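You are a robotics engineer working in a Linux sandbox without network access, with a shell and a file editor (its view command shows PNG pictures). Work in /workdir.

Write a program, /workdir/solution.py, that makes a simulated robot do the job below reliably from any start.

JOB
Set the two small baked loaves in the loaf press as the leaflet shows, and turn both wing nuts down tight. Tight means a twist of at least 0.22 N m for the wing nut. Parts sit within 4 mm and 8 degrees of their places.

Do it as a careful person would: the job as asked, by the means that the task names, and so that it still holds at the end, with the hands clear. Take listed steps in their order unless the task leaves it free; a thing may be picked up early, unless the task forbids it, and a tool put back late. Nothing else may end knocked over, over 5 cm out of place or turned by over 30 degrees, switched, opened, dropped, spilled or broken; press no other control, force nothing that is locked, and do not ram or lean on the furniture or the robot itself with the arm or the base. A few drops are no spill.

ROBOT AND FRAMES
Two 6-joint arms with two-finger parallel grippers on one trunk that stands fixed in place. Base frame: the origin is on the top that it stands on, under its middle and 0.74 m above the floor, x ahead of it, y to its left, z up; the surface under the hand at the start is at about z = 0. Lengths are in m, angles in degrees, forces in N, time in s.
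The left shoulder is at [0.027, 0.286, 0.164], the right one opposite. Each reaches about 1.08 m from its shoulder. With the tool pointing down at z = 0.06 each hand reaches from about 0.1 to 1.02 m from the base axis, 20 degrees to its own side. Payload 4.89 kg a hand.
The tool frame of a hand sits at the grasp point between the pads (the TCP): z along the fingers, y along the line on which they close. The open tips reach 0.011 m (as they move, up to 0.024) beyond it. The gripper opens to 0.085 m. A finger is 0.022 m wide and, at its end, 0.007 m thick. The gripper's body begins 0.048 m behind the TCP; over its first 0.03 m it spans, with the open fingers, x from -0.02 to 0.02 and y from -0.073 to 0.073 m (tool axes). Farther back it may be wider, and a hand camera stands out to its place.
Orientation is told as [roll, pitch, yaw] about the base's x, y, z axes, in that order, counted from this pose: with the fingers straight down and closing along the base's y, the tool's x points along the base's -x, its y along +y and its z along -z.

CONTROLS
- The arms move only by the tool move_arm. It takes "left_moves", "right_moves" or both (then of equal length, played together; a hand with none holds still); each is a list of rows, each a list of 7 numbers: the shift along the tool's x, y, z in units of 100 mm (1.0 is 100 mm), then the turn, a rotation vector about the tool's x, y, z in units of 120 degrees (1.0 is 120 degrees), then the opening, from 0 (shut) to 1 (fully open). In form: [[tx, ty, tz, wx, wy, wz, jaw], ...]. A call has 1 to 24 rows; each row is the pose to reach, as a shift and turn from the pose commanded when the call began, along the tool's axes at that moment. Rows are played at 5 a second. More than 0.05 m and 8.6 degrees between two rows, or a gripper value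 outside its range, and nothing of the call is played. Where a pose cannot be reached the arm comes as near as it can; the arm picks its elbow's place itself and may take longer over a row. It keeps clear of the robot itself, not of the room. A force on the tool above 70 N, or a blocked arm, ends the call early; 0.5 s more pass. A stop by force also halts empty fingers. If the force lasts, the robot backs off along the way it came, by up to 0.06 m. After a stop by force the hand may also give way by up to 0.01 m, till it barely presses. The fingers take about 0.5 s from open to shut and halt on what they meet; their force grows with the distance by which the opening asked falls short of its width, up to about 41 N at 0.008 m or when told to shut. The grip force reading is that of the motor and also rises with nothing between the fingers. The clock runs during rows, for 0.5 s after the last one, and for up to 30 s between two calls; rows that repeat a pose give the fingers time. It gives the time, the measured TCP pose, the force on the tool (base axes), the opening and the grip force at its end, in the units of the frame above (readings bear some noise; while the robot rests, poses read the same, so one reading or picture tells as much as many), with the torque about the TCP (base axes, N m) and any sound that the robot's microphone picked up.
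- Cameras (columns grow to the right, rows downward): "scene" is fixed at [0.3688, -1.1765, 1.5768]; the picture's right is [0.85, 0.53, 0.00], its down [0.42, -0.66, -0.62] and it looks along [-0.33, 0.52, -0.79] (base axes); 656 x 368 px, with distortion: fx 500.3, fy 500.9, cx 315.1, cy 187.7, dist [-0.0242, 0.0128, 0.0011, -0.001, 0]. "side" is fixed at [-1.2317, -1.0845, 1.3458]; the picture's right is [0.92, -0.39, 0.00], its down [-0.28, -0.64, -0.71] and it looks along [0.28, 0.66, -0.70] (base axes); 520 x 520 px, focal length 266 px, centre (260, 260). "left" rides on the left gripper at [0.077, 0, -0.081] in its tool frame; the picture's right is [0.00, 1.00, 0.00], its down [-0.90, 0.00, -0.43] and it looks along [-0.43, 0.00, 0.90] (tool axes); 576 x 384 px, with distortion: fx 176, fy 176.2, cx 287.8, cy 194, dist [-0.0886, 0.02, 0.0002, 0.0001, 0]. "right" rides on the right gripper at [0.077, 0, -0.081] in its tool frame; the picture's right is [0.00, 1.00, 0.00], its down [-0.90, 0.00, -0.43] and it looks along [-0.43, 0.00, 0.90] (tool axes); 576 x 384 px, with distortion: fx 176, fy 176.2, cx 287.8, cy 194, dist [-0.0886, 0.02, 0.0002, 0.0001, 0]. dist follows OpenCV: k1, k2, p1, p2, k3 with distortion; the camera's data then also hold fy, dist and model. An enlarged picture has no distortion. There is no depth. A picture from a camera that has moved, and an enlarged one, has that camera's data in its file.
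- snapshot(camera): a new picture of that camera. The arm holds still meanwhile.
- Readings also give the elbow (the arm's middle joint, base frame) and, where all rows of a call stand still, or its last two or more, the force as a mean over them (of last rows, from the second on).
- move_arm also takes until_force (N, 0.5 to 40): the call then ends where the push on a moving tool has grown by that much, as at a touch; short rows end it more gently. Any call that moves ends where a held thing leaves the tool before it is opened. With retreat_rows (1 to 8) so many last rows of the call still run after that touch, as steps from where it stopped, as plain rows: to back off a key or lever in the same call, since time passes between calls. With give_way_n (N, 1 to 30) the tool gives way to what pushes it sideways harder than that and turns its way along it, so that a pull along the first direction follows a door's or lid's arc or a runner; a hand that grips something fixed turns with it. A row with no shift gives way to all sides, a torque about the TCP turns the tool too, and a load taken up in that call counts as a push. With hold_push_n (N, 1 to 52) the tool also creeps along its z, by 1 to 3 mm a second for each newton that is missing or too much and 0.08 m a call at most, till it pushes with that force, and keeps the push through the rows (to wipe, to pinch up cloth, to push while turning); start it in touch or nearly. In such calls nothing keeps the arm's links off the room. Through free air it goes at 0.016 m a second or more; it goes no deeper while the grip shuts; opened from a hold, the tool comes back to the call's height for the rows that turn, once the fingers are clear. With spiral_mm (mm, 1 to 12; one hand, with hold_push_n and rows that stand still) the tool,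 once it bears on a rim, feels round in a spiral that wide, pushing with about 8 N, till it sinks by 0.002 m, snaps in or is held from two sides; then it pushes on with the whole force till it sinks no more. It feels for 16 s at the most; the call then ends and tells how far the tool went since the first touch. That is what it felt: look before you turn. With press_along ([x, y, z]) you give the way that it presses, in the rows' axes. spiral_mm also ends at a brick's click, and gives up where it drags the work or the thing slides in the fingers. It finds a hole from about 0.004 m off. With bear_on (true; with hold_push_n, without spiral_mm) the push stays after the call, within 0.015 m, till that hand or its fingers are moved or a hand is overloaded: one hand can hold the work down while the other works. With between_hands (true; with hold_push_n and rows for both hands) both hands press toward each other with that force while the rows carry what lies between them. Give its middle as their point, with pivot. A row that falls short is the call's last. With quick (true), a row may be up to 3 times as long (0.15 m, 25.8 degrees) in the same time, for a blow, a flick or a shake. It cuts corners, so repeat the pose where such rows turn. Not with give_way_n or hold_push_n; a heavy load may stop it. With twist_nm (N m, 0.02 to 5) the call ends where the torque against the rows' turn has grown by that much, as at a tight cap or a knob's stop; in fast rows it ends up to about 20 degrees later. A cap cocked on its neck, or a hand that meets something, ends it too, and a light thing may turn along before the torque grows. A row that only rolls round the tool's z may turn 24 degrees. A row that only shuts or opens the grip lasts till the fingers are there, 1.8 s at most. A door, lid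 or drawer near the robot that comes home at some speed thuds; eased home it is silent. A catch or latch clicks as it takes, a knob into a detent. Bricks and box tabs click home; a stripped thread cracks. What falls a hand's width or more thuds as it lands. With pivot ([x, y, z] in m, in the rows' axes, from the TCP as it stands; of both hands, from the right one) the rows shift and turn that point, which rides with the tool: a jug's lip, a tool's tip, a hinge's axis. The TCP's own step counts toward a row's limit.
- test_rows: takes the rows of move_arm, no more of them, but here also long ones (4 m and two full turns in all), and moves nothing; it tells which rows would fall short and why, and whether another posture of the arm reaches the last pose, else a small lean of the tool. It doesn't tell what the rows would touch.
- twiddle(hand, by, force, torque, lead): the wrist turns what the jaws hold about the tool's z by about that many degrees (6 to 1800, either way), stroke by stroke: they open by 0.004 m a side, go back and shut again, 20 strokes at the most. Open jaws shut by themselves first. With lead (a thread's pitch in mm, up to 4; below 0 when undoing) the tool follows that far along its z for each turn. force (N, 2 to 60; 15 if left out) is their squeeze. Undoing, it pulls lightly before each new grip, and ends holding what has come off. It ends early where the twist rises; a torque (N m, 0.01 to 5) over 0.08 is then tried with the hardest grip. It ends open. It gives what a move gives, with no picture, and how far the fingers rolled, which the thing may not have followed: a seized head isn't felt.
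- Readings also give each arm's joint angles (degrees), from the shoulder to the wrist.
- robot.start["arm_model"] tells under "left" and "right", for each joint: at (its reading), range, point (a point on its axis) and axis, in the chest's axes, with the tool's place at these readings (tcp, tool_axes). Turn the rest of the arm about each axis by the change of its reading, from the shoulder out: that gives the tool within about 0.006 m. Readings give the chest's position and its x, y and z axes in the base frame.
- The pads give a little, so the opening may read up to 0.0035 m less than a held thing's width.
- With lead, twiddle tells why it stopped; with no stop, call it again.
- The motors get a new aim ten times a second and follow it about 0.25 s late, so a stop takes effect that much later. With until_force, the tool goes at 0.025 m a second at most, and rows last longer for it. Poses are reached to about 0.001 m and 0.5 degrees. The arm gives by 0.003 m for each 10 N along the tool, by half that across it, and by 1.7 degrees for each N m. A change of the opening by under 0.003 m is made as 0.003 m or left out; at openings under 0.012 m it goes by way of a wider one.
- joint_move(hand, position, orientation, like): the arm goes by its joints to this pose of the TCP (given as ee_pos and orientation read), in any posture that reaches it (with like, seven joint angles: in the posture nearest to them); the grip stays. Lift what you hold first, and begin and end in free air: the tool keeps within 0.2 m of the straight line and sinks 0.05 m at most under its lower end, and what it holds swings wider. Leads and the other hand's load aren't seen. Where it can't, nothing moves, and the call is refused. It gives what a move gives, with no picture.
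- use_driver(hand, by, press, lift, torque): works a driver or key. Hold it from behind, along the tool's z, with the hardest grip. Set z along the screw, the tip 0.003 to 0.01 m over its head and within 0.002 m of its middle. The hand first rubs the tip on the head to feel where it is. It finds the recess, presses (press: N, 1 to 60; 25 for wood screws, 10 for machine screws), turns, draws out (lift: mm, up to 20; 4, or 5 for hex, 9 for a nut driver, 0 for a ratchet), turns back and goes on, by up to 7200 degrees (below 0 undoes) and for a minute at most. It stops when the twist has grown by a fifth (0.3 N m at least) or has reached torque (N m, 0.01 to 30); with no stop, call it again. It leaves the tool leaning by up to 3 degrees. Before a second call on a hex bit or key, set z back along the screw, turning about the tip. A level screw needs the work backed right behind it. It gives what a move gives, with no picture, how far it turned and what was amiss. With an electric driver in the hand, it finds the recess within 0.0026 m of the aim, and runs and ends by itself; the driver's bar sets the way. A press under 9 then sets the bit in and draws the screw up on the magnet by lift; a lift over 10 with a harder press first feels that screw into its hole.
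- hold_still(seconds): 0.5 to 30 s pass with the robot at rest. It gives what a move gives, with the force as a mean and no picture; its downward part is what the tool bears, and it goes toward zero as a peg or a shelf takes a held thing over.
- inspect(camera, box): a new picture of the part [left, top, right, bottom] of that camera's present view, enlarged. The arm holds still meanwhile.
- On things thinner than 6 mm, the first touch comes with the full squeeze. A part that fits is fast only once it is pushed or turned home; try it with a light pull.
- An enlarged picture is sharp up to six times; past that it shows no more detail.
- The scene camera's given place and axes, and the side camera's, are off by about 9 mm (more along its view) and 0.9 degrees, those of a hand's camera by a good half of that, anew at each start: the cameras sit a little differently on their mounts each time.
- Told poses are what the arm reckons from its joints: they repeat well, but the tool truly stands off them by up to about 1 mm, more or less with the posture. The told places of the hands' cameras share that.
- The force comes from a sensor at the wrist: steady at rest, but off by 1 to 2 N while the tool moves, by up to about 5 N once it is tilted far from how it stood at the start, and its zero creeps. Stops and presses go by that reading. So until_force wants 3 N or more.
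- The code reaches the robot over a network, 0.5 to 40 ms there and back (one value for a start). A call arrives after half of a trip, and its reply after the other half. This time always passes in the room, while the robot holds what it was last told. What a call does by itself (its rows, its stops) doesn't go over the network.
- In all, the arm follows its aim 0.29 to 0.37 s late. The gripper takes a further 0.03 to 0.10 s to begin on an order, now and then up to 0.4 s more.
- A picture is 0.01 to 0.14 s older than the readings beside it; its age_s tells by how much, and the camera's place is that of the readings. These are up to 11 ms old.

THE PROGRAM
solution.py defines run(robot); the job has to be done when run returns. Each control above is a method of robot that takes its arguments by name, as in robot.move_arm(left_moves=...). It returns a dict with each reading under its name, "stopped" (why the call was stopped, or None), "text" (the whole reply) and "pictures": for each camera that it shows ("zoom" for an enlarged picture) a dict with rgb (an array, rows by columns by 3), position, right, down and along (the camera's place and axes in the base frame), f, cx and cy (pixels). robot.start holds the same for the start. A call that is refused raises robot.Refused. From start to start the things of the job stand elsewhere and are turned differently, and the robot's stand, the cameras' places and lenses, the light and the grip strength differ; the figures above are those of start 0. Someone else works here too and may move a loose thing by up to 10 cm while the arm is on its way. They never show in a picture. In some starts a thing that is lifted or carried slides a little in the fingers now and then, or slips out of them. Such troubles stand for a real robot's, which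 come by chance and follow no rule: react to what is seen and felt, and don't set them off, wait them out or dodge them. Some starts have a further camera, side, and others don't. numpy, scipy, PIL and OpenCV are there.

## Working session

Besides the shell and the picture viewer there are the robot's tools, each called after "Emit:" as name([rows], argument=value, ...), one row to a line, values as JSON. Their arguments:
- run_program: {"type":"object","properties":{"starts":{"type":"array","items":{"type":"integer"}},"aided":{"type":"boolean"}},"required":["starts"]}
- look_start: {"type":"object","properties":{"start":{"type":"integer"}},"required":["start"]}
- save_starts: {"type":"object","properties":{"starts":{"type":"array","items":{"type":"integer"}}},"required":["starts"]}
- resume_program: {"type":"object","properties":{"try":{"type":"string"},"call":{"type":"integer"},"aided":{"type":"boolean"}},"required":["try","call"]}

Start 0 reads:
t: 0.0
left_ee_pos: [0.5357, 0.1649, 0.3233]
left_orientation: [-0.1, 0.0, 0.1]
left_contact_force: [0.0, 0.0, 0.0]
left_ft_torque: [0.0, 0.0, 0.0]
left_finger_gap: 0.0853
left_grip_force: 0.0
left_joint angles: [13.8, 4.2, 0.0, 89.1, 93.4, 89.9, 13.9]
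left_elbow: [0.089, 0.4059, 0.5878]
right_ee_pos: [0.6461, -0.3003, 0.2658]
right_orientation: [0.0, 0.0, 0.1]
right_contact_force: [0.0, 0.0, 0.0]
right_ft_torque: [0.0, 0.0, 0.0]
right_finger_gap: 0.0853
right_grip_force: 0.0
right_joint angles: [-1.4, 13.2, 0.0, 87.1, 100.3, 90.0, -1.4]
right_elbow: [0.1568, -0.415, 0.578]
chest position: [-0.0002, -0.0, 0.1639]
chest axes: [[1.0, 0.0004, 0.0], [-0.0004, 1.0, 0.0], [0.0, 0.0, 1.0]]
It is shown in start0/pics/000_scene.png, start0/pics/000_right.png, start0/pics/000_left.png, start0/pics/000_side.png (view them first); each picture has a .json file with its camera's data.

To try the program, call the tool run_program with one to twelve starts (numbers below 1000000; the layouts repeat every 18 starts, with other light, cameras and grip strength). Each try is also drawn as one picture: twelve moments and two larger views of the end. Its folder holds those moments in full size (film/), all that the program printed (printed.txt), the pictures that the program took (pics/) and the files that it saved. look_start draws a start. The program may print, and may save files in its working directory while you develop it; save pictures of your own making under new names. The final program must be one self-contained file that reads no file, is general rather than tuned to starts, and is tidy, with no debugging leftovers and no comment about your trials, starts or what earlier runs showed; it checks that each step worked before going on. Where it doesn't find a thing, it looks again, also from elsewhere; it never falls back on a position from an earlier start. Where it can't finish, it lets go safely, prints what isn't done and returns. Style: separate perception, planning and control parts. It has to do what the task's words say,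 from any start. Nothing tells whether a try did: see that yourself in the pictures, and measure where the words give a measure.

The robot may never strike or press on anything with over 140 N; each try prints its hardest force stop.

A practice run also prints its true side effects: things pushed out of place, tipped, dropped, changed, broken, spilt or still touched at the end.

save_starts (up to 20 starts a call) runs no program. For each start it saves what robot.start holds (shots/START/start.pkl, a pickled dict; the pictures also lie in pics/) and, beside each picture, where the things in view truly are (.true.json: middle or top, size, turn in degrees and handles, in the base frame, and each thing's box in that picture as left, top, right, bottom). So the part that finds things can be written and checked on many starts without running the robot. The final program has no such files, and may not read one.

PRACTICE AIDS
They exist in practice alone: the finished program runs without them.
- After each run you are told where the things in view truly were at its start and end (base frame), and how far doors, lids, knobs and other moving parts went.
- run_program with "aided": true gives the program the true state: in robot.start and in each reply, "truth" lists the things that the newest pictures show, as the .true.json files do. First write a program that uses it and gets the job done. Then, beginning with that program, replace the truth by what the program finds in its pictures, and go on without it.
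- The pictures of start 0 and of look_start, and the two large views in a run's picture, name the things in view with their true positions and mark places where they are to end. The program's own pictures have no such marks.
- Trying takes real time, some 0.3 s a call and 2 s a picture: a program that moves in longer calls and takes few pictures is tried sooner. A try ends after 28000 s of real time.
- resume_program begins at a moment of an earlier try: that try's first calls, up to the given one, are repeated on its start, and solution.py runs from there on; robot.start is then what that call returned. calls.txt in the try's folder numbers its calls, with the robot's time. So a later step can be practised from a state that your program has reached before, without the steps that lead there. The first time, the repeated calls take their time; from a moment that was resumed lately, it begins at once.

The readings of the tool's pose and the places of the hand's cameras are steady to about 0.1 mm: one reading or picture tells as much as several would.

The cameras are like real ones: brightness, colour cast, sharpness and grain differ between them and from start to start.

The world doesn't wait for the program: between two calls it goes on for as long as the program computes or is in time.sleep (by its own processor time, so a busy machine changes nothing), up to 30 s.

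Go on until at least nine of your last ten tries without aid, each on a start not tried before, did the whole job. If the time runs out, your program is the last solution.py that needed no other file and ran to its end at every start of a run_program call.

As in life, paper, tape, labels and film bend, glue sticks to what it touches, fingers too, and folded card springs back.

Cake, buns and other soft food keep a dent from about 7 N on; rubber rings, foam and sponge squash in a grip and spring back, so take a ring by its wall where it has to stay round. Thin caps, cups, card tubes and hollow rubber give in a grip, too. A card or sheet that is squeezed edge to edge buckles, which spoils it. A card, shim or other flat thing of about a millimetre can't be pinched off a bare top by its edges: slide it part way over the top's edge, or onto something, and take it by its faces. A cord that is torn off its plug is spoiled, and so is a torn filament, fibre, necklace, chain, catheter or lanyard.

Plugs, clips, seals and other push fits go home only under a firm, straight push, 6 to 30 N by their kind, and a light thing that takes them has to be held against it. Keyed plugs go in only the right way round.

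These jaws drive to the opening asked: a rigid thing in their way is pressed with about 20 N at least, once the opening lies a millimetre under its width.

```bash
cd /workdir; ls -laR . | head -50; cat start0/pics/*.json; nproc; free -g
```

```text
.:
total 16
drwxr-xr-x  4 agent agent 4096 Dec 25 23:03 .
drwxr-xr-x 22 root  root  4096 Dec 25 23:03 ..
drwxr-xr-x  2 agent agent 4096 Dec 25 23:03 pics
drwxr-xr-x  3 agent agent 4096 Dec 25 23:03 start0

./pics:
total 8
drwxr-xr-x 2 agent agent 4096 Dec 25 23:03 .
drwxr-xr-x 4 agent agent 4096 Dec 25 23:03 ..

./start0:
total 12
drwxr-xr-x 3 agent agent 4096 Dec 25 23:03 .
drwxr-xr-x 4 agent agent 4096 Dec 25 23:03 ..
drwxr-xr-x 2 agent agent 4096 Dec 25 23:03 pics

./start0/pics:
total 1424
drwxr-xr-x 2 agent agent   4096 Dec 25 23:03 .
drwxr-xr-x 3 agent agent   4096 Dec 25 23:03 ..
-rw-r--r-- 1 agent agent    271 Jan  1  1970 000_left.json
-rw-r--r-- 1 agent agent 306445 Jan  1  1970 000_left.png
-rw-r--r-- 1 agent agent    272 Jan  1  1970 000_right.json
-rw-r--r-- 1 agent agent 298369 Jan  1  1970 000_right.png
-rw-r--r-- 1 agent agent    275 Jan  1  1970 000_scene.json
-rw-r--r-- 1 agent agent 372858 Jan  1  1970 000_scene.png
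-rw-r--r-- 1 agent agent    199 Jan  1  1970 000_side.json
-rw-r--r-- 1 agent agent 448120 Jan  1  1970 000_side.png
{"position": [0.4596, 0.1658, 0.4051], "right": [-0.003, 1.0, -0.0011], "down": [0.9025, 0.0032, 0.4306], "along": [0.4306, 0.0003, -0.9025], "f": 176.0, "cx": 287.8, "cy": 194.0, "fy": 176.2, "dist": [-0.0886, 0.02, 0.0002, 0.0001, 0], "model": "radial", "age_s": 0.069}{"position": [0.5689, -0.3001, 0.3474], "right": [-0.0027, 1.0, 0.0005], "down": [0.9025, 0.0023, 0.4308], "along": [0.4308, 0.0016, -0.9025], "f": 176.0, "cx": 287.8, "cy": 194.0, "fy": 176.2, "dist": [-0.0886, 0.02, 0.0002, 0.0001, 0], "model": "radial", "age_s": 0.075}{"position": [0.3688, -1.1765, 1.5768], "right": [0.8463, 0.5328, 0.0], "down": [0.4182, -0.6643, -0.6195], "along": [-0.3301, 0.5243, -0.785], "f": 500.3, "cx": 315.1, "cy": 187.7, "fy": 500.9, "dist": [-0.0242, 0.0128, 0.0011, -0.001, 0], "model": "radial", "age_s": 0.073}{"position": [-1.2317, -1.0845, 1.3458], "right": [0.9189, -0.3945, 0.0], "down": [-0.2767, -0.6445, -0.7128], "along": [0.2812, 0.655, -0.7014], "f": 266.1, "cx": 260.0, "cy": 260.0, "age_s": 0.077}2
               total        used        free      shared  buff/cache   available
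Mem:               3           0           3           0           0           3
Swap:              0           0           0
```

View /workdir/start0/pics/000_scene.png

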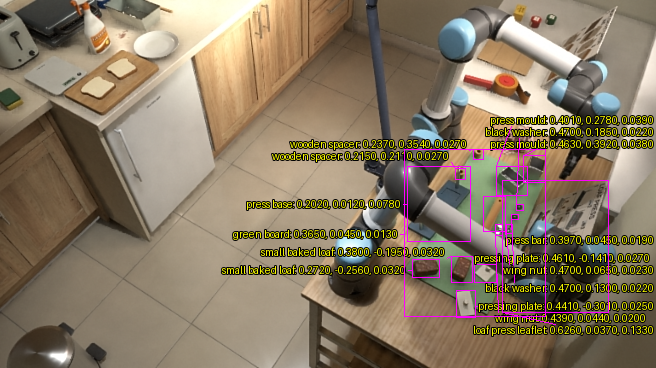

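View /workdir/start0/pics/000_right.png

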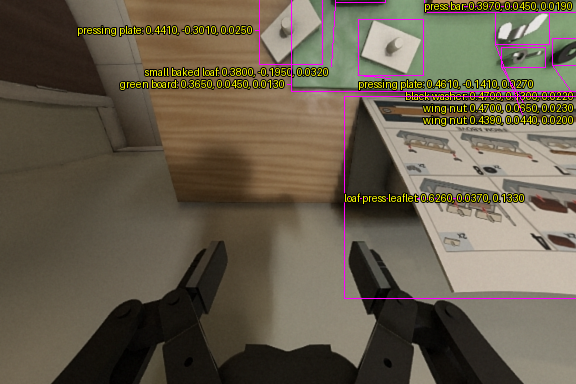

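View /workdir/start0/pics/000_left.png

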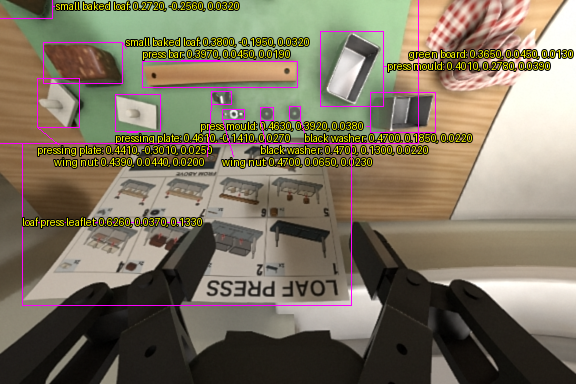

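View /workdir/start0/pics/000_side.png

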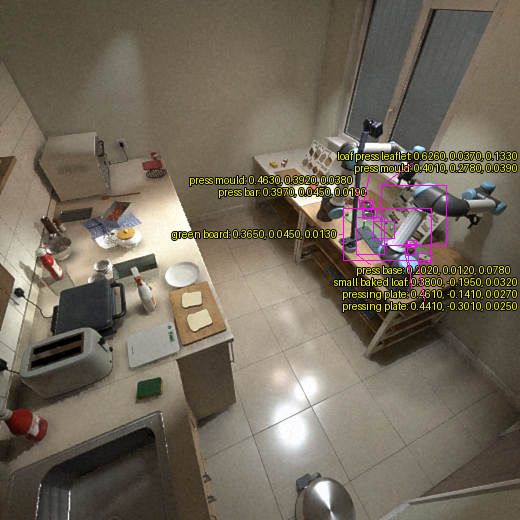

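Emit:
save_starts(starts=[0,1,2,3,4,5,6,7,8,9,10,11,12,13,14,15,16,17])

```text
shots/0: start.pkl, pics/000_scene.true.json, pics/000_right.true.json, pics/000_left.true.json, pics/000_side.true.json
shots/1: start.pkl, pics/000_scene.true.json, pics/000_right.true.json, pics/000_left.true.json, pics/000_side.true.json
shots/2: start.pkl, pics/000_scene.true.json, pics/000_right.true.json, pics/000_left.true.json, pics/000_side.true.json
shots/3: start.pkl, pics/000_scene.true.json, pics/000_right.true.json, pics/000_left.true.json, pics/000_side.true.json
shots/4: start.pkl, pics/000_scene.true.json, pics/000_right.true.json, pics/000_left.true.json, pics/000_side.true.json
shots/5: start.pkl, pics/000_scene.true.json, pics/000_right.true.json, pics/000_left.true.json, pics/000_side.true.json
shots/6: start.pkl, pics/000_scene.true.json, pics/000_right.true.json, pics/000_left.true.json, pics/000_side.true.json
shots/7: start.pkl, pics/000_scene.true.json, pics/000_right.true.json, pics/000_left.true.json, pics/000_side.true.json
shots/8: start.pkl, pics/000_scene.true.json, pics/000_right.true.json, pics/000_left.true.json, pics/000_side.true.json
shots/9: start.pkl, pics/000_scene.true.json, pics/000_right.true.json, pics/000_left.true.json, pics/000_side.true.json
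shots/10: start.pkl, pics/000_scene.true.json, pics/000_right.true.json, pics/000_left.true.json, pics/000_side.true.json
shots/11: start.pkl, pics/000_scene.true.json, pics/000_right.true.json, pics/000_left.true.json, pics/000_side.true.json
shots/12: start.pkl, pics/000_scene.true.json, pics/000_right.true.json, pics/000_left.true.json, pics/000_side.true.json
shots/13: start.pkl, pics/000_scene.true.json, pics/000_right.true.json, pics/000_left.true.json, pics/000_side.true.json
shots/14: start.pkl, pics/000_scene.true.json, pics/000_right.true.json, pics/000_left.true.json, pics/000_side.true.json
shots/15: start.pkl, pics/000_scene.true.json, pics/000_right.true.json, pics/000_left.true.json, pics/000_side.true.json
shots/16: start.pkl, pics/000_scene.true.json, pics/000_right.true.json, pics/000_left.true.json, pics/000_side.true.json
shots/17: start.pkl, pics/000_scene.true.json, pics/000_right.true.json, pics/000_left.true.json, pics/000_side.true.json
```

```bash
cd /workdir; ls shots/0 shots/0/pics; cat shots/0/pics/000_scene.true.json; echo; cat shots/0/pics/000_left.true.json; python3 -c "
import pickle
d=pickle.load(open('shots/0/start.pkl','rb'))
for k,v in d.items():
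    if k!='pictures': print(k,':',v)
for c,p in d['pictures'].items(): print(c,{k:(v if k!='rgb' else v.shape) for k,v in p.items()})
"; python3 -c "import sys,cv2,scipy,numpy,PIL;print(sys.version,cv2.__version__,scipy.__version__,numpy.__version__,PIL.__version__)"; pip list 2>/dev/null
```

```text
shots/0:
pics
start.pkl

shots/0/pics:
000_left.json
000_left.png
000_left.true.json
000_right.json
000_right.png
000_right.true.json
000_scene.json
000_scene.png
000_scene.true.json
000_side.json
000_side.png
000_side.true.json
{"time_s": 0.0, "things": [{"name": "press base", "centre": [0.202, 0.012, 0.078], "size": [0.29, 0.1, 0.137], "yaw": -99.0, "tilt": 10, "foot_top_z": [-0.002, 0.158], "box": [407, 166, 470, 241]}, {"name": "press bar", "centre": [0.397, 0.045, 0.019], "size": [0.284, 0.032, 0.014], "yaw": -90.0, "tilt": 0, "foot_top_z": [0.012, 0.026], "box": [483, 196, 505, 231]}, {"name": "press mould", "centre": [0.463, 0.392, 0.038], "size": [0.092, 0.058, 0.054], "yaw": -85.0, "tilt": 14, "foot_top_z": [0.0, 0.076], "box": [523, 155, 545, 182]}, {"name": "small baked loaf", "centre": [0.38, -0.195, 0.032], "size": [0.082, 0.048, 0.04], "yaw": -87.0, "tilt": 0, "foot_top_z": [0.012, 0.052], "box": [451, 256, 472, 282]}, {"name": "pressing plate", "centre": [0.461, -0.141, 0.027], "size": [0.083, 0.049, 0.029], "yaw": -105.0, "tilt": 0, "foot_top_z": [0.012, 0.041], "box": [474, 264, 496, 282]}, {"name": "wooden spacer", "centre": [0.215, 0.211, 0.027], "size": [0.032, 0.032, 0.03], "yaw": 89.0, "tilt": 0, "foot_top_z": [0.012, 0.042], "box": [455, 168, 465, 179]}, {"name": "black washer", "centre": [0.47, 0.185, 0.022], "size": [0.024, 0.024, 0.004], "yaw": -90.0, "tilt": 0, "foot_top_z": [0.02, 0.024], "box": [516, 204, 523, 210]}, {"name": "press mould", "centre":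 [0.401, 0.278, 0.039], "size": [0.092, 0.058, 0.054], "yaw": 160.0, "tilt": 0, "foot_top_z": [0.012, 0.066], "box": [496, 166, 527, 195]}, {"name": "small baked loaf", "centre": [0.272, -0.256, 0.032], "size": [0.082, 0.048, 0.04], "yaw": 41.0, "tilt": 0, "foot_top_z": [0.012, 0.052], "box": [412, 259, 439, 277]}, {"name": "pressing plate", "centre": [0.441, -0.301, 0.025], "size": [0.083, 0.049, 0.029], "yaw": -53.0, "tilt": 14, "foot_top_z": [0.0, 0.051], "box": [456, 290, 475, 317]}, {"name": "wooden spacer", "centre": [0.237, 0.354, 0.027], "size": [0.032, 0.032, 0.03], "yaw": 123.0, "tilt": 0, "foot_top_z": [0.012, 0.042], "box": [473, 149, 483, 159]}, {"name": "black washer", "centre": [0.47, 0.13, 0.022], "size": [0.024, 0.024, 0.004], "yaw": -90.0, "tilt": 0, "foot_top_z": [0.02, 0.024], "box": [511, 214, 518, 219]}, {"name": "wing nut", "centre": [0.47, 0.065, 0.023], "size": [0.042, 0.017, 0.021], "yaw": -90.0, "tilt": 0, "foot_top_z": [0.012, 0.033], "box": [506, 224, 512, 233]}, {"name": "wing nut", "centre": [0.439, 0.044, 0.02], "size": [0.042, 0.017, 0.021], "yaw": -88.0, "tilt": 90, "foot_top_z": [0.006, 0.034], "box": [495, 224, 502, 235]}, {"name": "loaf press leaflet", "centre": [0.626, 0.037, 0.133], "size": [0.42, 0.193, 0.265], "yaw": -90.0, "tilt": 0, "foot_top_z": [0.0, 0.265], "box": [502, 180, 608, 312]}, {"name": "green board", "centre": [0.365, 0.045, 0.013], "size": [0.68, 0.31, 0.025], "yaw": -90.0, "tilt": 0, "foot_top_z": [0.0, 0.025], "box": [404, 149, 545, 316]}]}
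{"time_s": 0.0, "things": [{"name": "press base", "centre": [0.202, 0.012, 0.078], "size": [0.29, 0.1, 0.137], "yaw": -99.0, "tilt": 10, "foot_top_z": [-0.002, 0.158]}, {"name": "press bar", "centre": [0.397, 0.045, 0.019], "size": [0.284, 0.032, 0.014], "yaw": -90.0, "tilt": 0, "foot_top_z": [0.012, 0.026], "box": [142, 61, 297, 87]}, {"name": "press mould", "centre": [0.463, 0.392, 0.038], "size": [0.092, 0.058, 0.054], "yaw": -85.0, "tilt": 14, "foot_top_z": [0.0, 0.076], "box": [370, 92, 435, 132]}, {"name": "small baked loaf", "centre": [0.38, -0.195, 0.032], "size": [0.082, 0.048, 0.04], "yaw": -87.0, "tilt": 0, "foot_top_z": [0.012, 0.052], "box": [43, 42, 122, 83]}, {"name": "pressing plate", "centre": [0.461, -0.141, 0.027], "size": [0.083, 0.049, 0.029], "yaw": -105.0, "tilt": 0, "foot_top_z": [0.012, 0.041], "box": [115, 94, 160, 131]}, {"name": "wooden spacer", "centre": [0.215, 0.211, 0.027], "size": [0.032, 0.032, 0.03], "yaw": 89.0, "tilt": 0, "foot_top_z": [0.012, 0.042]}, {"name": "black washer", "centre": [0.47, 0.185, 0.022], "size": [0.024, 0.024, 0.004], "yaw": -90.0, "tilt": 0, "foot_top_z": [0.02, 0.024], "box": [289, 106, 300, 120]}, {"name": "press mould", "centre": [0.401, 0.278, 0.039], "size": [0.092, 0.058, 0.054], "yaw": 160.0, "tilt": 0, "foot_top_z": [0.012, 0.066], "box": [320, 31, 383, 106]}, {"name": "small baked loaf", "centre": [0.272, -0.256, 0.032], "size": [0.082, 0.048, 0.04], "yaw": 41.0, "tilt": 0, "foot_top_z": [0.012, 0.052], "box": [-36, -29, 52, 18]}, {"name": "pressing plate", "centre": [0.441, -0.301, 0.025], "size": [0.083, 0.049, 0.029], "yaw": -53.0, "tilt": 14, "foot_top_z": [0.0, 0.051], "box": [37, 78, 79, 127]}, {"name": "wooden spacer", "centre": [0.237, 0.354, 0.027], "size": [0.032, 0.032, 0.03], "yaw": 123.0, "tilt":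 0, "foot_top_z": [0.012, 0.042]}, {"name": "black washer", "centre": [0.47, 0.13, 0.022], "size": [0.024, 0.024, 0.004], "yaw": -90.0, "tilt": 0, "foot_top_z": [0.02, 0.024], "box": [260, 107, 273, 120]}, {"name": "wing nut", "centre": [0.47, 0.065, 0.023], "size": [0.042, 0.017, 0.021], "yaw": -90.0, "tilt": 0, "foot_top_z": [0.012, 0.033], "box": [222, 109, 244, 119]}, {"name": "wing nut", "centre": [0.439, 0.044, 0.02], "size": [0.042, 0.017, 0.021], "yaw": -88.0, "tilt": 90, "foot_top_z": [0.006, 0.034], "box": [211, 91, 231, 104]}, {"name": "loaf press leaflet", "centre": [0.626, 0.037, 0.133], "size": [0.42, 0.193, 0.265], "yaw": -90.0, "tilt": 0, "foot_top_z": [0.0, 0.265], "box": [22, 143, 351, 305]}, {"name": "green board", "centre": [0.365, 0.045, 0.013], "size": [0.68, 0.31, 0.025], "yaw": -90.0, "tilt": 0, "foot_top_z": [0.0, 0.025], "box": [-11, -22, 418, 143]}]}stopped : None
text : t: 0.0
left_ee_pos: [0.5357, 0.1649, 0.3233]
left_orientation: [-0.1, 0.0, 0.1]
left_contact_force: [0.0, 0.0, 0.0]
left_ft_torque: [0.0, 0.0, 0.0]
left_finger_gap: 0.0853
left_grip_force: 0.0
left_joint angles: [13.8, 4.2, 0.0, 89.1, 93.4, 89.9, 13.9]
left_elbow: [0.089, 0.4059, 0.5878]
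right_ee_pos: [0.6461, -0.3003, 0.2658]
right_orientation: [0.0, 0.0, 0.1]
right_contact_force: [0.0, 0.0, 0.0]
right_ft_torque: [0.0, 0.0, 0.0]
right_finger_gap: 0.0853
right_grip_force: 0.0
right_joint angles: [-1.4, 13.2, 0.0, 87.1, 100.3, 90.0, -1.4]
right_elbow: [0.1568, -0.415, 0.578]
chest position: [-0.0002, -0.0, 0.1639]
chest axes: [[1.0, 0.0004, 0.0], [-0.0004, 1.0, 0.0], [0.0, 0.0, 1.0]]
t : 0.0
left_ee_pos : [0.5357, 0.1649, 0.3233]
left_orientation : [-0.1, 0.0, 0.1]
left_contact_force : [0.0, 0.0, 0.0]
left_ft_torque : [0.0, 0.0, 0.0]
left_finger_gap : 0.0853
left_grip_force : 0.0
left_joint angles : [13.8, 4.2, 0.0, 89.1, 93.4, 89.9, 13.9]
left_elbow : [0.089, 0.4059, 0.5878]
right_ee_pos : [0.6461, -0.3003, 0.2658]
right_orientation : [0.0, 0.0, 0.1]
right_contact_force : [0.0, 0.0, 0.0]
right_ft_torque : [0.0, 0.0, 0.0]
right_finger_gap : 0.0853
right_grip_force : 0.0
right_joint angles : [-1.4, 13.2, 0.0, 87.1, 100.3, 90.0, -1.4]
right_elbow : [0.1568, -0.415, 0.578]
chest position : [-0.0002, -0.0, 0.1639]
chest axes : [[1.0, 0.0004, 0.0], [-0.0004, 1.0, 0.0], [0.0, 0.0, 1.0]]
arm_model : {'left': {'at': [13.81, 4.25, 0.0, 89.06, 93.35, 89.9, 13.86], 'range': [[-170.0, 170.0], [-95.0, 112.0], [0.0, 0.0], [2.0, 164.0], [-66.0, 273.0], [-170.0, 170.0], [-175.0, 175.0]], 'point': [[0.06, 0.42, 0.0], [0.0271, 0.286, 0.0], [0.0271, 0.286, 0.0], [0.0889, 0.4057, 0.4239], [0.4689, 0.3123, 0.4013], [0.4386, 0.189, 0.4013], [0.5358, 0.1649, 0.3014]], 'axis': [[0.0, 0.0, -1.0], [0.2387, 0.9711, 0.0], [0.0, 0.0, 0.0], [0.2387, 0.9711, 0.0], [-0.2387, -0.9711, 0.0], [0.9711, -0.2387, 0.0009], [-0.0005, 0.0019, 1.0]], 'slides': [False, False, False, False, False, False, False], 'tcp': [0.5359, 0.1646, 0.1593], 'tool_axes': [[-1.0, -0.0009, -0.0005], [-0.0009, 1.0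, -0.0019], [0.0005, -0.0019, -1.0]]}, 'right': {'at': [-1.41, 13.21, 0.0, 87.06, 100.29, 90.03, -1.44], 'range': [[-170.0, 170.0], [-95.0, 112.0], [0.0, 0.0], [2.0, 164.0], [-66.0, 273.0], [-170.0, 170.0], [-175.0, 175.0]], 'point': [[0.06, -0.42, 0.0], [0.0634, -0.282, 0.0], [0.0634, -0.282, 0.0], [0.1573, -0.4154, 0.4138], [0.5429, -0.4249, 0.3439], [0.546, -0.2979, 0.3439], [0.646, -0.3004, 0.244]], 'axis': [[0.0, 0.0, 1.0], [0.0246, 0.9997, 0.0], [0.0, 0.0, 0.0], [0.0246, 0.9997, 0.0], [-0.0246, -0.9997, 0.0], [-0.9997, 0.0246, -0.0004], [0.0004, -0.0006, -1.0]], 'slides': [False, False, False, False, False, False, False], 'tcp': [0.6461, -0.3005, 0.1019], 'tool_axes': [[-1.0, -0.0006, -0.0004], [-0.0006, 1.0, -0.0006], [0.0004, -0.0006, -1.0]]}}
scene {'position': array([ 0.3688, -1.1765,  1.5768]), 'right': array([0.8463, 0.5328, 0.    ]), 'down': array([ 0.4182, -0.6643, -0.6195]), 'along': array([-0.3301,  0.5243, -0.785 ]), 'f': 500.3, 'cx': 315.1, 'cy': 187.7, 'fy': 500.9, 'dist': array([-0.0242,  0.0128,  0.0011, -0.001 ,  0.    ]), 'model': 'radial', 'age_s': 0.073, 'rgb': (368, 656, 3)}
right {'position': array([ 0.5689, -0.3001,  0.3474]), 'right': array([-2.7e-03,  1.0e+00,  5.0e-04]), 'down': array([0.9025, 0.0023, 0.4308]), 'along': array([ 0.4308,  0.0016, -0.9025]), 'f': 176.0, 'cx': 287.8, 'cy': 194.0, 'fy': 176.2, 'dist': array([-0.0886,  0.02  ,  0.0002,  0.0001,  0.    ]), 'model': 'radial', 'age_s': 0.075, 'rgb': (384, 576, 3)}
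left {'position': array([0.4596, 0.1658, 0.4051]), 'right': array([-0.003 ,  1.    , -0.0011]), 'down': array([0.9025, 0.0032, 0.4306]), 'along': array([ 4.306e-01,  3.000e-04, -9.025e-01]), 'f': 176.0, 'cx': 287.8, 'cy': 194.0, 'fy': 176.2, 'dist': array([-0.0886,  0.02  ,  0.0002,  0.0001,  0.    ]), 'model': 'radial', 'age_s': 0.069, 'rgb': (384, 576, 3)}
side {'position': array([-1.2317, -1.0845,  1.3458]), 'right': array([ 0.9189, -0.3945,  0.    ]), 'down': array([-0.2767, -0.6445, -0.7128]), 'along': array([ 0.2812,  0.655 , -0.7014]), 'f': 266.1, 'cx': 260.0, 'cy': 260.0, 'age_s': 0.077, 'rgb': (520, 520, 3)}
3.13.15 (main, Aug  5 2026, 12:25:43) [GCC 15.3.0] 4.12.0 1.16.1 2.3.5 12.3.0
```

```bash
cd /workdir; cat > lst.py <<'E'
import json,pickle,sys
for s in map(int,sys.argv[1:]):
    d=pickle.load(open(f'shots/{s}/start.pkl','rb'))
    print('==',s,d['left_ee_pos'],d['left_orientation'],d['right_ee_pos'],d['right_orientation'],d['chest position'],d['chest axes'][0],list(d['pictures']))
    t=json.load(open(f'shots/{s}/pics/000_scene.true.json'))['things']
    for x in sorted(t,key=lambda x:x['name']):
        print('  ',x['name'].ljust(20),x['centre'],x['size'],x['yaw'],x['tilt'],x['foot_top_z'],{k:v for k,v in x.items() if k not in('name','centre','size','yaw','tilt','foot_top_z','box')} or '')
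E
python3 lst.py 0 1 2 3 4 5 6 7 8
```

```text
== 0 [0.5357, 0.1649, 0.3233] [-0.1, 0.0, 0.1] [0.6461, -0.3003, 0.2658] [0.0, 0.0, 0.1] [-0.0002, -0.0, 0.1639] [1.0, 0.0004, 0.0] ['scene', 'right', 'left', 'side']
   black washer         [0.47, 0.185, 0.022] [0.024, 0.024, 0.004] -90.0 0 [0.02, 0.024] 
   black washer         [0.47, 0.13, 0.022] [0.024, 0.024, 0.004] -90.0 0 [0.02, 0.024] 
   green board          [0.365, 0.045, 0.013] [0.68, 0.31, 0.025] -90.0 0 [0.0, 0.025] 
   loaf press leaflet   [0.626, 0.037, 0.133] [0.42, 0.193, 0.265] -90.0 0 [0.0, 0.265] 
   press bar            [0.397, 0.045, 0.019] [0.284, 0.032, 0.014] -90.0 0 [0.012, 0.026] 
   press base           [0.202, 0.012, 0.078] [0.29, 0.1, 0.137] -99.0 10 [-0.002, 0.158] 
   press mould          [0.463, 0.392, 0.038] [0.092, 0.058, 0.054] -85.0 14 [0.0, 0.076] 
   press mould          [0.401, 0.278, 0.039] [0.092, 0.058, 0.054] 160.0 0 [0.012, 0.066] 
   pressing plate       [0.461, -0.141, 0.027] [0.083, 0.049, 0.029] -105.0 0 [0.012, 0.041] 
   pressing plate       [0.441, -0.301, 0.025] [0.083, 0.049, 0.029] -53.0 14 [0.0, 0.051] 
   small baked loaf     [0.38, -0.195, 0.032] [0.082, 0.048, 0.04] -87.0 0 [0.012, 0.052] 
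   small baked loaf     [0.272, -0.256, 0.032] [0.082, 0.048, 0.04] 41.0 0 [0.012, 0.052] 
   wing nut             [0.47, 0.065, 0.023] [0.042, 0.017, 0.021] -90.0 0 [0.012, 0.033] 
   wing nut             [0.439, 0.044, 0.02] [0.042, 0.017, 0.021] -88.0 90 [0.006, 0.034] 
   wooden spacer        [0.215, 0.211, 0.027] [0.032, 0.032, 0.03] 89.0 0 [0.012, 0.042] 
   wooden spacer        [0.237, 0.354, 0.027] [0.032, 0.032, 0.03] 123.0 0 [0.012, 0.042] 
== 1 [0.5471, 0.1248, 0.2731] [0.0, 0.0, 0.0] [0.6283, -0.4202, 0.338] [0.0, 0.0, 0.0] [0.0001, 0.0, 0.1639] [1.0, 0.0, 0.0] ['scene', 'right', 'left', 'side']
   black washer         [0.47, 0.185, 0.022] [0.024, 0.024, 0.004] -90.0 0 [0.02, 0.024] 
   black washer         [0.47, 0.13, 0.022] [0.024, 0.024, 0.004] -90.0 0 [0.02, 0.024] 
   green board          [0.365, 0.045, 0.013] [0.68, 0.31, 0.025] -90.0 0 [0.0, 0.025] 
   loaf press leaflet   [0.625, 0.045, 0.133] [0.42, 0.193, 0.265] -90.0 0 [0.0, 0.265] 
   press bar            [0.397, 0.045, 0.019] [0.284, 0.032, 0.014] -90.0 0 [0.012, 0.026] 
   press base           [0.218, 0.041, 0.078] [0.29, 0.1, 0.137] -178.0 1 [0.008, 0.149] 
   press mould          [0.49, 0.323, 0.039] [0.092, 0.058, 0.054] -78.0 0 [0.012, 0.066] 
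   press mould          [0.382, 0.362, 0.039] [0.092, 0.058, 0.054] 86.0 0 [0.012, 0.066] 
   pressing plate       [0.473, -0.11, 0.027] [0.083, 0.049, 0.029] -90.0 0 [0.012, 0.041] 
   pressing plate       [0.492, -0.262, 0.027] [0.083, 0.049, 0.029] 144.0 0 [0.012, 0.041] 
   small baked loaf     [0.373, -0.275, 0.032] [0.082, 0.048, 0.04] -38.0 0 [0.012, 0.052] 
   small baked loaf     [0.182, -0.109, 0.02] [0.082, 0.048, 0.04] 94.0 0 [0.0, 0.04] 
   wing nut             [0.334, -0.165, 0.021] [0.042, 0.017, 0.021] 89.0 90 [0.012, 0.029] 
   wing nut             [0.378, -0.175, 0.021] [0.042, 0.017, 0.021] 34.0 90 [0.012, 0.029] 
   wooden spacer        [0.309, 0.405, 0.015] [0.032, 0.032, 0.03] -107.0 0 [0.0, 0.03] 
   wooden spacer        [0.193, 0.347, 0.015] [0.032, 0.032, 0.03] 116.0 0 [0.0, 0.03] 
== 2 [0.5443, 0.1399, 0.3385] [0.0, -0.1, 0.1] [0.5579, -0.2708, 0.3426] [0.0, 0.0, 0.0] [0.0, 0.0003, 0.1639] [1.0, 0.0, 0.0] ['scene', 'right', 'left', 'side']
   black washer         [0.42, 0.235, 0.022] [0.024, 0.024, 0.004] -90.0 0 [0.02, 0.024] 
   black washer         [0.42, 0.18, 0.022] [0.024, 0.024, 0.004] -90.0 0 [0.02, 0.024] 
   green board          [0.315, 0.095, 0.013] [0.68, 0.31, 0.025] -90.0 0 [0.0, 0.025] 
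   loaf press leaflet   [0.575, 0.095, 0.133] [0.42, 0.193, 0.265] -90.0 0 [0.0, 0.265] 
   press bar            [0.347, 0.095, 0.019] [0.284, 0.032, 0.014] -90.0 0 [0.012, 0.026] 
   press base           [0.245, 0.095, 0.08] [0.29, 0.1, 0.137] -90.0 0 [0.012, 0.149] 
   press mould          [0.415, 0.34, 0.039] [0.092, 0.058, 0.054] -92.0 0 [0.012, 0.066] 
   press mould          [0.32, 0.34, 0.039] [0.092, 0.058, 0.054] -88.0 0 [0.012, 0.066] 
   pressing plate       [0.423, -0.06, 0.027] [0.083, 0.049, 0.029] -90.0 0 [0.012, 0.041] 
   pressing plate       [0.457, -0.204, 0.027] [0.083, 0.049, 0.029] 70.0 0 [0.012, 0.041] 
   small baked loaf     [0.33, -0.268, 0.027] [0.082, 0.048, 0.04] 136.0 12 [-0.002, 0.057] 
   small baked loaf     [0.131, -0.025, 0.02] [0.082, 0.048, 0.04] 85.0 0 [0.0, 0.04] 
   wing nut             [0.346, -0.089, 0.021] [0.042, 0.017, 0.021] 97.0 90 [0.012, 0.029] 
   wing nut             [0.418, 0.08, 0.021] [0.042, 0.017, 0.021] -35.0 90 [0.012, 0.029] 
   wooden spacer        [0.256, 0.296, 0.027] [0.032, 0.032, 0.03] -90.0 0 [0.012, 0.042] 
   wooden spacer        [0.161, 0.299, 0.027] [0.032, 0.032, 0.03] -81.0 0 [0.012, 0.042] 
== 3 [0.5306, 0.1835, 0.2647] [0.0, -0.1, 0.0] [0.5906, -0.3989, 0.2573] [0.0, 0.0, 0.0] [-0.0001, -0.0001, 0.1641] [1.0, 0.0, 0.0] ['scene', 'right', 'left', 'side']
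   black washer         [0.47, 0.185, 0.022] [0.024, 0.024, 0.004] -90.0 0 [0.02, 0.024] 
   black washer         [0.47, 0.13, 0.022] [0.024, 0.024, 0.004] -90.0 0 [0.02, 0.024] 
   green board          [0.365, 0.045, 0.013] [0.68, 0.31, 0.025] -90.0 0 [0.0, 0.025] 
   loaf press leaflet   [0.625, 0.045, 0.133] [0.42, 0.193, 0.265] -90.0 0 [0.0, 0.265] 
   press bar            [0.397, 0.045, 0.019] [0.284, 0.032, 0.014] -90.0 0 [0.012, 0.026] 
   press base           [0.192, 0.018, 0.077] [0.29, 0.1, 0.137] -80.0 10 [-0.001, 0.156] 
   press mould          [0.477, 0.372, 0.039] [0.092, 0.058, 0.054] -2.0 0 [0.012, 0.066] 
   press mould          [0.425, 0.281, 0.039] [0.092, 0.058, 0.054] 15.0 0 [0.012, 0.066] 
   pressing plate       [0.473, -0.11, 0.027] [0.083, 0.049, 0.029] -90.0 0 [0.012, 0.041] 
   pressing plate       [0.453, -0.309, 0.024] [0.083, 0.049, 0.029] -117.0 12 [0.0, 0.048] 
   small baked loaf     [0.38, -0.195, 0.032] [0.082, 0.048, 0.04] -87.0 0 [0.012, 0.052] 
   small baked loaf     [0.198, -0.184, 0.029] [0.082, 0.048, 0.04] -158.0 15 [-0.002, 0.061] 
   wing nut             [0.449, 0.063, 0.021] [0.042, 0.017, 0.021] 104.0 90 [0.012, 0.029] 
   wing nut             [0.493, -0.038, 0.021] [0.042, 0.017, 0.021] 137.0 90 [0.012, 0.029] 
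   wooden spacer        [0.192, 0.235, 0.015] [0.032, 0.032, 0.03] -66.0 0 [0.0, 0.03] 
   wooden spacer        [0.18, 0.354, 0.015] [0.032, 0.032, 0.03] -85.0 90 [-0.006, 0.036] 
== 4 [0.5805, 0.1632, 0.3259] [0.0, 0.0, 0.0] [0.4932, -0.2677, 0.3293] [0.0, 0.0, -0.1] [-0.0, -0.0001, 0.1641] [1.0, 0.0, 0.0] ['scene', 'right', 'left', 'side']
   black washer         [0.47, 0.135, 0.022] [0.024, 0.024, 0.004] -90.0 0 [0.02, 0.024] 
   black washer         [0.47, 0.08, 0.022] [0.024, 0.024, 0.004] -90.0 0 [0.02, 0.024] 
   green board          [0.365, -0.005, 0.013] [0.68, 0.31, 0.025] -90.0 0 [0.0, 0.025] 
   loaf press leaflet   [0.625, -0.005, 0.133] [0.42, 0.193, 0.265] -90.0 0 [0.0, 0.265] 
   press bar            [0.397, -0.005, 0.019] [0.284, 0.032, 0.014] -90.0 0 [0.012, 0.026] 
   press base           [0.252, -0.033, 0.08] [0.29, 0.1, 0.137] -101.0 0 [0.012, 0.149] 
   press mould          [0.503, 0.307, 0.039] [0.092, 0.058, 0.054] 170.0 0 [0.012, 0.066] 
   press mould          [0.365, 0.267, 0.039] [0.092, 0.058, 0.054] 85.0 0 [0.012, 0.066] 
   pressing plate       [0.47, -0.085, 0.027] [0.083, 0.049, 0.029] 71.0 0 [0.012, 0.041] 
   pressing plate       [0.4, -0.351, 0.026] [0.083, 0.049, 0.029] 73.0 14 [0.0, 0.051] 
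   small baked loaf     [0.498, -0.287, 0.032] [0.082, 0.048, 0.04] -166.0 0 [0.012, 0.052] 
   small baked loaf     [0.213, -0.288, 0.032] [0.082, 0.048, 0.04] -72.0 0 [0.012, 0.052] 
   wing nut             [0.321, 0.161, 0.02] [0.042, 0.017, 0.021] 43.0 90 [0.006, 0.034] 
   wing nut             [0.36, -0.042, 0.02] [0.042, 0.017, 0.021] 90.0 90 [0.006, 0.034] 
   wooden spacer        [0.25, 0.31, 0.027] [0.032, 0.032, 0.03] 110.0 0 [0.012, 0.042] 
   wooden spacer        [0.192, 0.304, 0.02] [0.032, 0.032, 0.03] 141.0 30 [-0.003, 0.044] 
== 5 [0.5863, 0.3505, 0.3241] [0.0, 0.0, 0.0] [0.514, -0.2229, 0.2911] [0.0, 0.1, -0.1] [-0.0001, 0.0, 0.1641] [1.0, 0.0, 0.0] ['scene', 'right', 'left', 'side']
   black washer         [0.411, 0.232, 0.022] [0.024, 0.024, 0.004] -90.0 0 [0.02, 0.024] 
   black washer         [0.411, 0.177, 0.022] [0.024, 0.024, 0.004] -90.0 0 [0.02, 0.024] 
   loaf press leaflet   [0.575, 0.095, 0.133] [0.42, 0.193, 0.265] -90.0 0 [0.0, 0.265] 
   press bar            [0.338, 0.092, 0.019] [0.284, 0.032, 0.014] -90.0 0 [0.012, 0.026] 
   press base           [0.237, 0.091, 0.08] [0.29, 0.1, 0.137] -90.0 0 [0.012, 0.149] 
   press mould          [0.478, 0.376, 0.035] [0.092, 0.058, 0.054] -82.0 15 [0.0, 0.07] 
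   press mould          [0.307, 0.409, 0.039] [0.092, 0.058, 0.054] 47.0 0 [0.012, 0.066] 
   pressing plate       [0.415, -0.063, 0.027] [0.083, 0.049, 0.029] -90.0 0 [0.012, 0.041] 
   pressing plate       [0.47, -0.21, 0.025] [0.083, 0.049, 0.029] 147.0 13 [0.0, 0.05] 
   small baked loaf     [0.316, -0.206, 0.032] [0.082, 0.048, 0.04] 128.0 0 [0.012, 0.052] 
   small baked loaf     [0.197, -0.159, 0.032] [0.082, 0.048, 0.04] 127.0 0 [0.012, 0.052] 
   wing nut             [0.411, 0.112, 0.023] [0.042, 0.017, 0.021] -90.0 0 [0.012, 0.033] 
   wing nut             [0.329, -0.084, 0.021] [0.042, 0.017, 0.021] -65.0 90 [0.012, 0.029] 
   wooden spacer        [0.176, 0.465, 0.015] [0.032, 0.032, 0.03] 7.0 90 [-0.006, 0.036] 
   wooden spacer        [0.134, 0.308, 0.015] [0.032, 0.032, 0.03] 10.0 0 [0.0, 0.03] 
== 6 [0.5227, 0.2031, 0.3496] [0.1, -0.1, -0.1] [0.5085, -0.3079, 0.3368] [0.0, 0.0, 0.1] [-0.0001, -0.0, 0.164] [1.0, 0.0004, 0.0] ['scene', 'right', 'left', 'side']
   black washer         [0.47, 0.185, 0.022] [0.024, 0.024, 0.004] -90.0 0 [0.02, 0.024] 
   black washer         [0.47, 0.13, 0.022] [0.024, 0.024, 0.004] -90.0 0 [0.02, 0.024] 
   green board          [0.365, 0.045, 0.013] [0.68, 0.31, 0.025] -90.0 0 [0.0, 0.025] 
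   loaf press leaflet   [0.625, 0.045, 0.133] [0.42, 0.193, 0.265] -90.0 0 [0.0, 0.265] 
   press bar            [0.397, 0.045, 0.019] [0.284, 0.032, 0.014] -90.0 0 [0.012, 0.026] 
   press base           [0.295, 0.045, 0.08] [0.29, 0.1, 0.137] -90.0 0 [0.012, 0.149] 
   press mould          [0.47, 0.332, 0.039] [0.092, 0.058, 0.054] 148.0 0 [0.012, 0.066] 
   press mould          [0.34, 0.332, 0.039] [0.092, 0.058, 0.054] 142.0 0 [0.012, 0.066] 
   pressing plate       [0.473, -0.11, 0.027] [0.083, 0.049, 0.029] -90.0 0 [0.012, 0.041] 
   pressing plate       [0.542, -0.252, 0.023] [0.083, 0.049, 0.029] -40.0 10 [0.0, 0.046] 
   small baked loaf     [0.38, -0.195, 0.032] [0.082, 0.048, 0.04] -87.0 0 [0.012, 0.052] 
   small baked loaf     [0.241, -0.162, 0.032] [0.082, 0.048, 0.04] -149.0 0 [0.012, 0.052] 
   wing nut             [0.458, 0.045, 0.02] [0.042, 0.017, 0.021] 28.0 90 [0.006, 0.034] 
   wing nut             [0.336, 0.244, 0.02] [0.042, 0.017, 0.021] 164.0 90 [0.006, 0.034] 
   wooden spacer        [0.191, 0.239, 0.02] [0.032, 0.032, 0.03] 174.0 27 [-0.003, 0.043] 
   wooden spacer        [0.172, 0.324, 0.015] [0.032, 0.032, 0.03] -92.0 90 [-0.006, 0.036] 
== 7 [0.5554, 0.0772, 0.288] [-0.1, -0.1, 0.0] [0.4525, -0.3316, 0.3159] [0.1, 0.1, 0.0] [0.0001, 0.0002, 0.164] [1.0, 0.0004, 0.0] ['scene', 'right', 'left', 'side']
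   black washer         [0.37, 0.135, 0.022] [0.024, 0.024, 0.004] -90.0 0 [0.02, 0.024] 
   black washer         [0.37, 0.08, 0.022] [0.024, 0.024, 0.004] -90.0 0 [0.02, 0.024] 
   green board          [0.265, -0.005, 0.013] [0.68, 0.31, 0.025] -90.0 0 [0.0, 0.025] 
   loaf press leaflet   [0.525, -0.005, 0.133] [0.42, 0.193, 0.265] -90.0 0 [0.0, 0.265] 
   press bar            [0.297, -0.005, 0.019] [0.284, 0.032, 0.014] -90.0 0 [0.012, 0.026] 
   press base           [0.195, -0.005, 0.08] [0.29, 0.1, 0.137] -90.0 0 [0.012, 0.149] 
   press mould          [0.406, 0.327, 0.039] [0.092, 0.058, 0.054] 90.0 0 [0.012, 0.066] 
   press mould          [0.258, 0.228, 0.039] [0.092, 0.058, 0.054] -66.0 0 [0.012, 0.066] 
   pressing plate       [0.373, -0.16, 0.027] [0.083, 0.049, 0.029] -90.0 0 [0.012, 0.041] 
   pressing plate       [0.462, -0.289, 0.021] [0.083, 0.049, 0.029] -144.0 8 [0.0, 0.042] 
   small baked loaf     [0.35, -0.326, 0.032] [0.082, 0.048, 0.04] 64.0 0 [0.012, 0.052] 
   small baked loaf     [0.145, -0.243, 0.032] [0.082, 0.048, 0.04] 137.0 0 [0.012, 0.052] 
   wing nut             [0.37, 0.015, 0.023] [0.042, 0.017, 0.021] -90.0 0 [0.012, 0.033] 
   wing nut             [0.37, -0.061, 0.023] [0.042, 0.017, 0.021] -90.0 0 [0.012, 0.033] 
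   wooden spacer        [0.152, 0.334, 0.027] [0.032, 0.032, 0.03] -136.0 0 [0.012, 0.042] 
   wooden spacer        [0.093, 0.092, 0.02] [0.032, 0.032, 0.03] -85.0 26 [-0.001, 0.042] 
== 8 [0.4744, -0.0008, 0.275] [0.0, 0.0, 0.0] [0.4422, -0.3448, 0.3523] [0.0, 0.0, 0.1] [-0.0001, -0.0, 0.164] [1.0, 0.0, 0.0] ['scene', 'right', 'left', 'side']
   black washer         [0.47, 0.085, 0.022] [0.024, 0.024, 0.004] -90.0 0 [0.02, 0.024] 
   black washer         [0.47, 0.03, 0.022] [0.024, 0.024, 0.004] -90.0 0 [0.02, 0.024] 
   green board          [0.365, -0.055, 0.013] [0.68, 0.31, 0.025] -90.0 0 [0.0, 0.025] 
   loaf press leaflet   [0.625, -0.055, 0.133] [0.42, 0.193, 0.265] -90.0 0 [0.0, 0.265] 
   press bar            [0.397, -0.055, 0.019] [0.284, 0.032, 0.014] -90.0 0 [0.012, 0.026] 
   press base           [0.187, -0.057, 0.077] [0.29, 0.1, 0.137] -113.0 5 [-0.001, 0.156] 
   press mould          [0.483, 0.228, 0.039] [0.092, 0.058, 0.054] 90.0 0 [0.012, 0.066] 
   press mould          [0.37, 0.19, 0.039] [0.092, 0.058, 0.054] -88.0 0 [0.012, 0.066] 
   pressing plate       [0.473, -0.21, 0.027] [0.083, 0.049, 0.029] -90.0 0 [0.012, 0.041] 
   pressing plate       [0.497, -0.363, 0.027] [0.083, 0.049, 0.029] 52.0 0 [0.012, 0.041] 
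   small baked loaf     [0.38, -0.295, 0.032] [0.082, 0.048, 0.04] -87.0 0 [0.012, 0.052] 
   small baked loaf     [0.25, -0.368, 0.032] [0.082, 0.048, 0.04] 66.0 0 [0.012, 0.052] 
   wing nut             [0.47, -0.035, 0.023] [0.042, 0.017, 0.021] -90.0 0 [0.012, 0.033] 
   wing nut             [0.473, -0.093, 0.021] [0.042, 0.017, 0.021] 82.0 90 [0.012, 0.029] 
   wooden spacer        [0.178, 0.294, 0.015] [0.032, 0.032, 0.03] 53.0 90 [-0.006, 0.036] 
   wooden spacer        [0.242, 0.209, 0.027] [0.032, 0.032, 0.03] 123.0 0 [0.012, 0.042] 
```

```bash
cd /workdir; python3 -c "
from PIL import Image
for cam,sz in (('left',(576,384)),('right',(576,384)),('scene',(656,368))):
  for k in range(2):
    im=Image.new('RGB',(sz[0]*3,sz[1]*3))
    for i in range(9):
        im.paste(Image.open(f'shots/{k*9+i}/pics/000_{cam}.png').convert('RGB').resize(sz),((i%3)*sz[0],(i//3)*sz[1]))
    im.save(f'/tmp/m_{cam}{k}.png')
"
```

```text
(no output)
```

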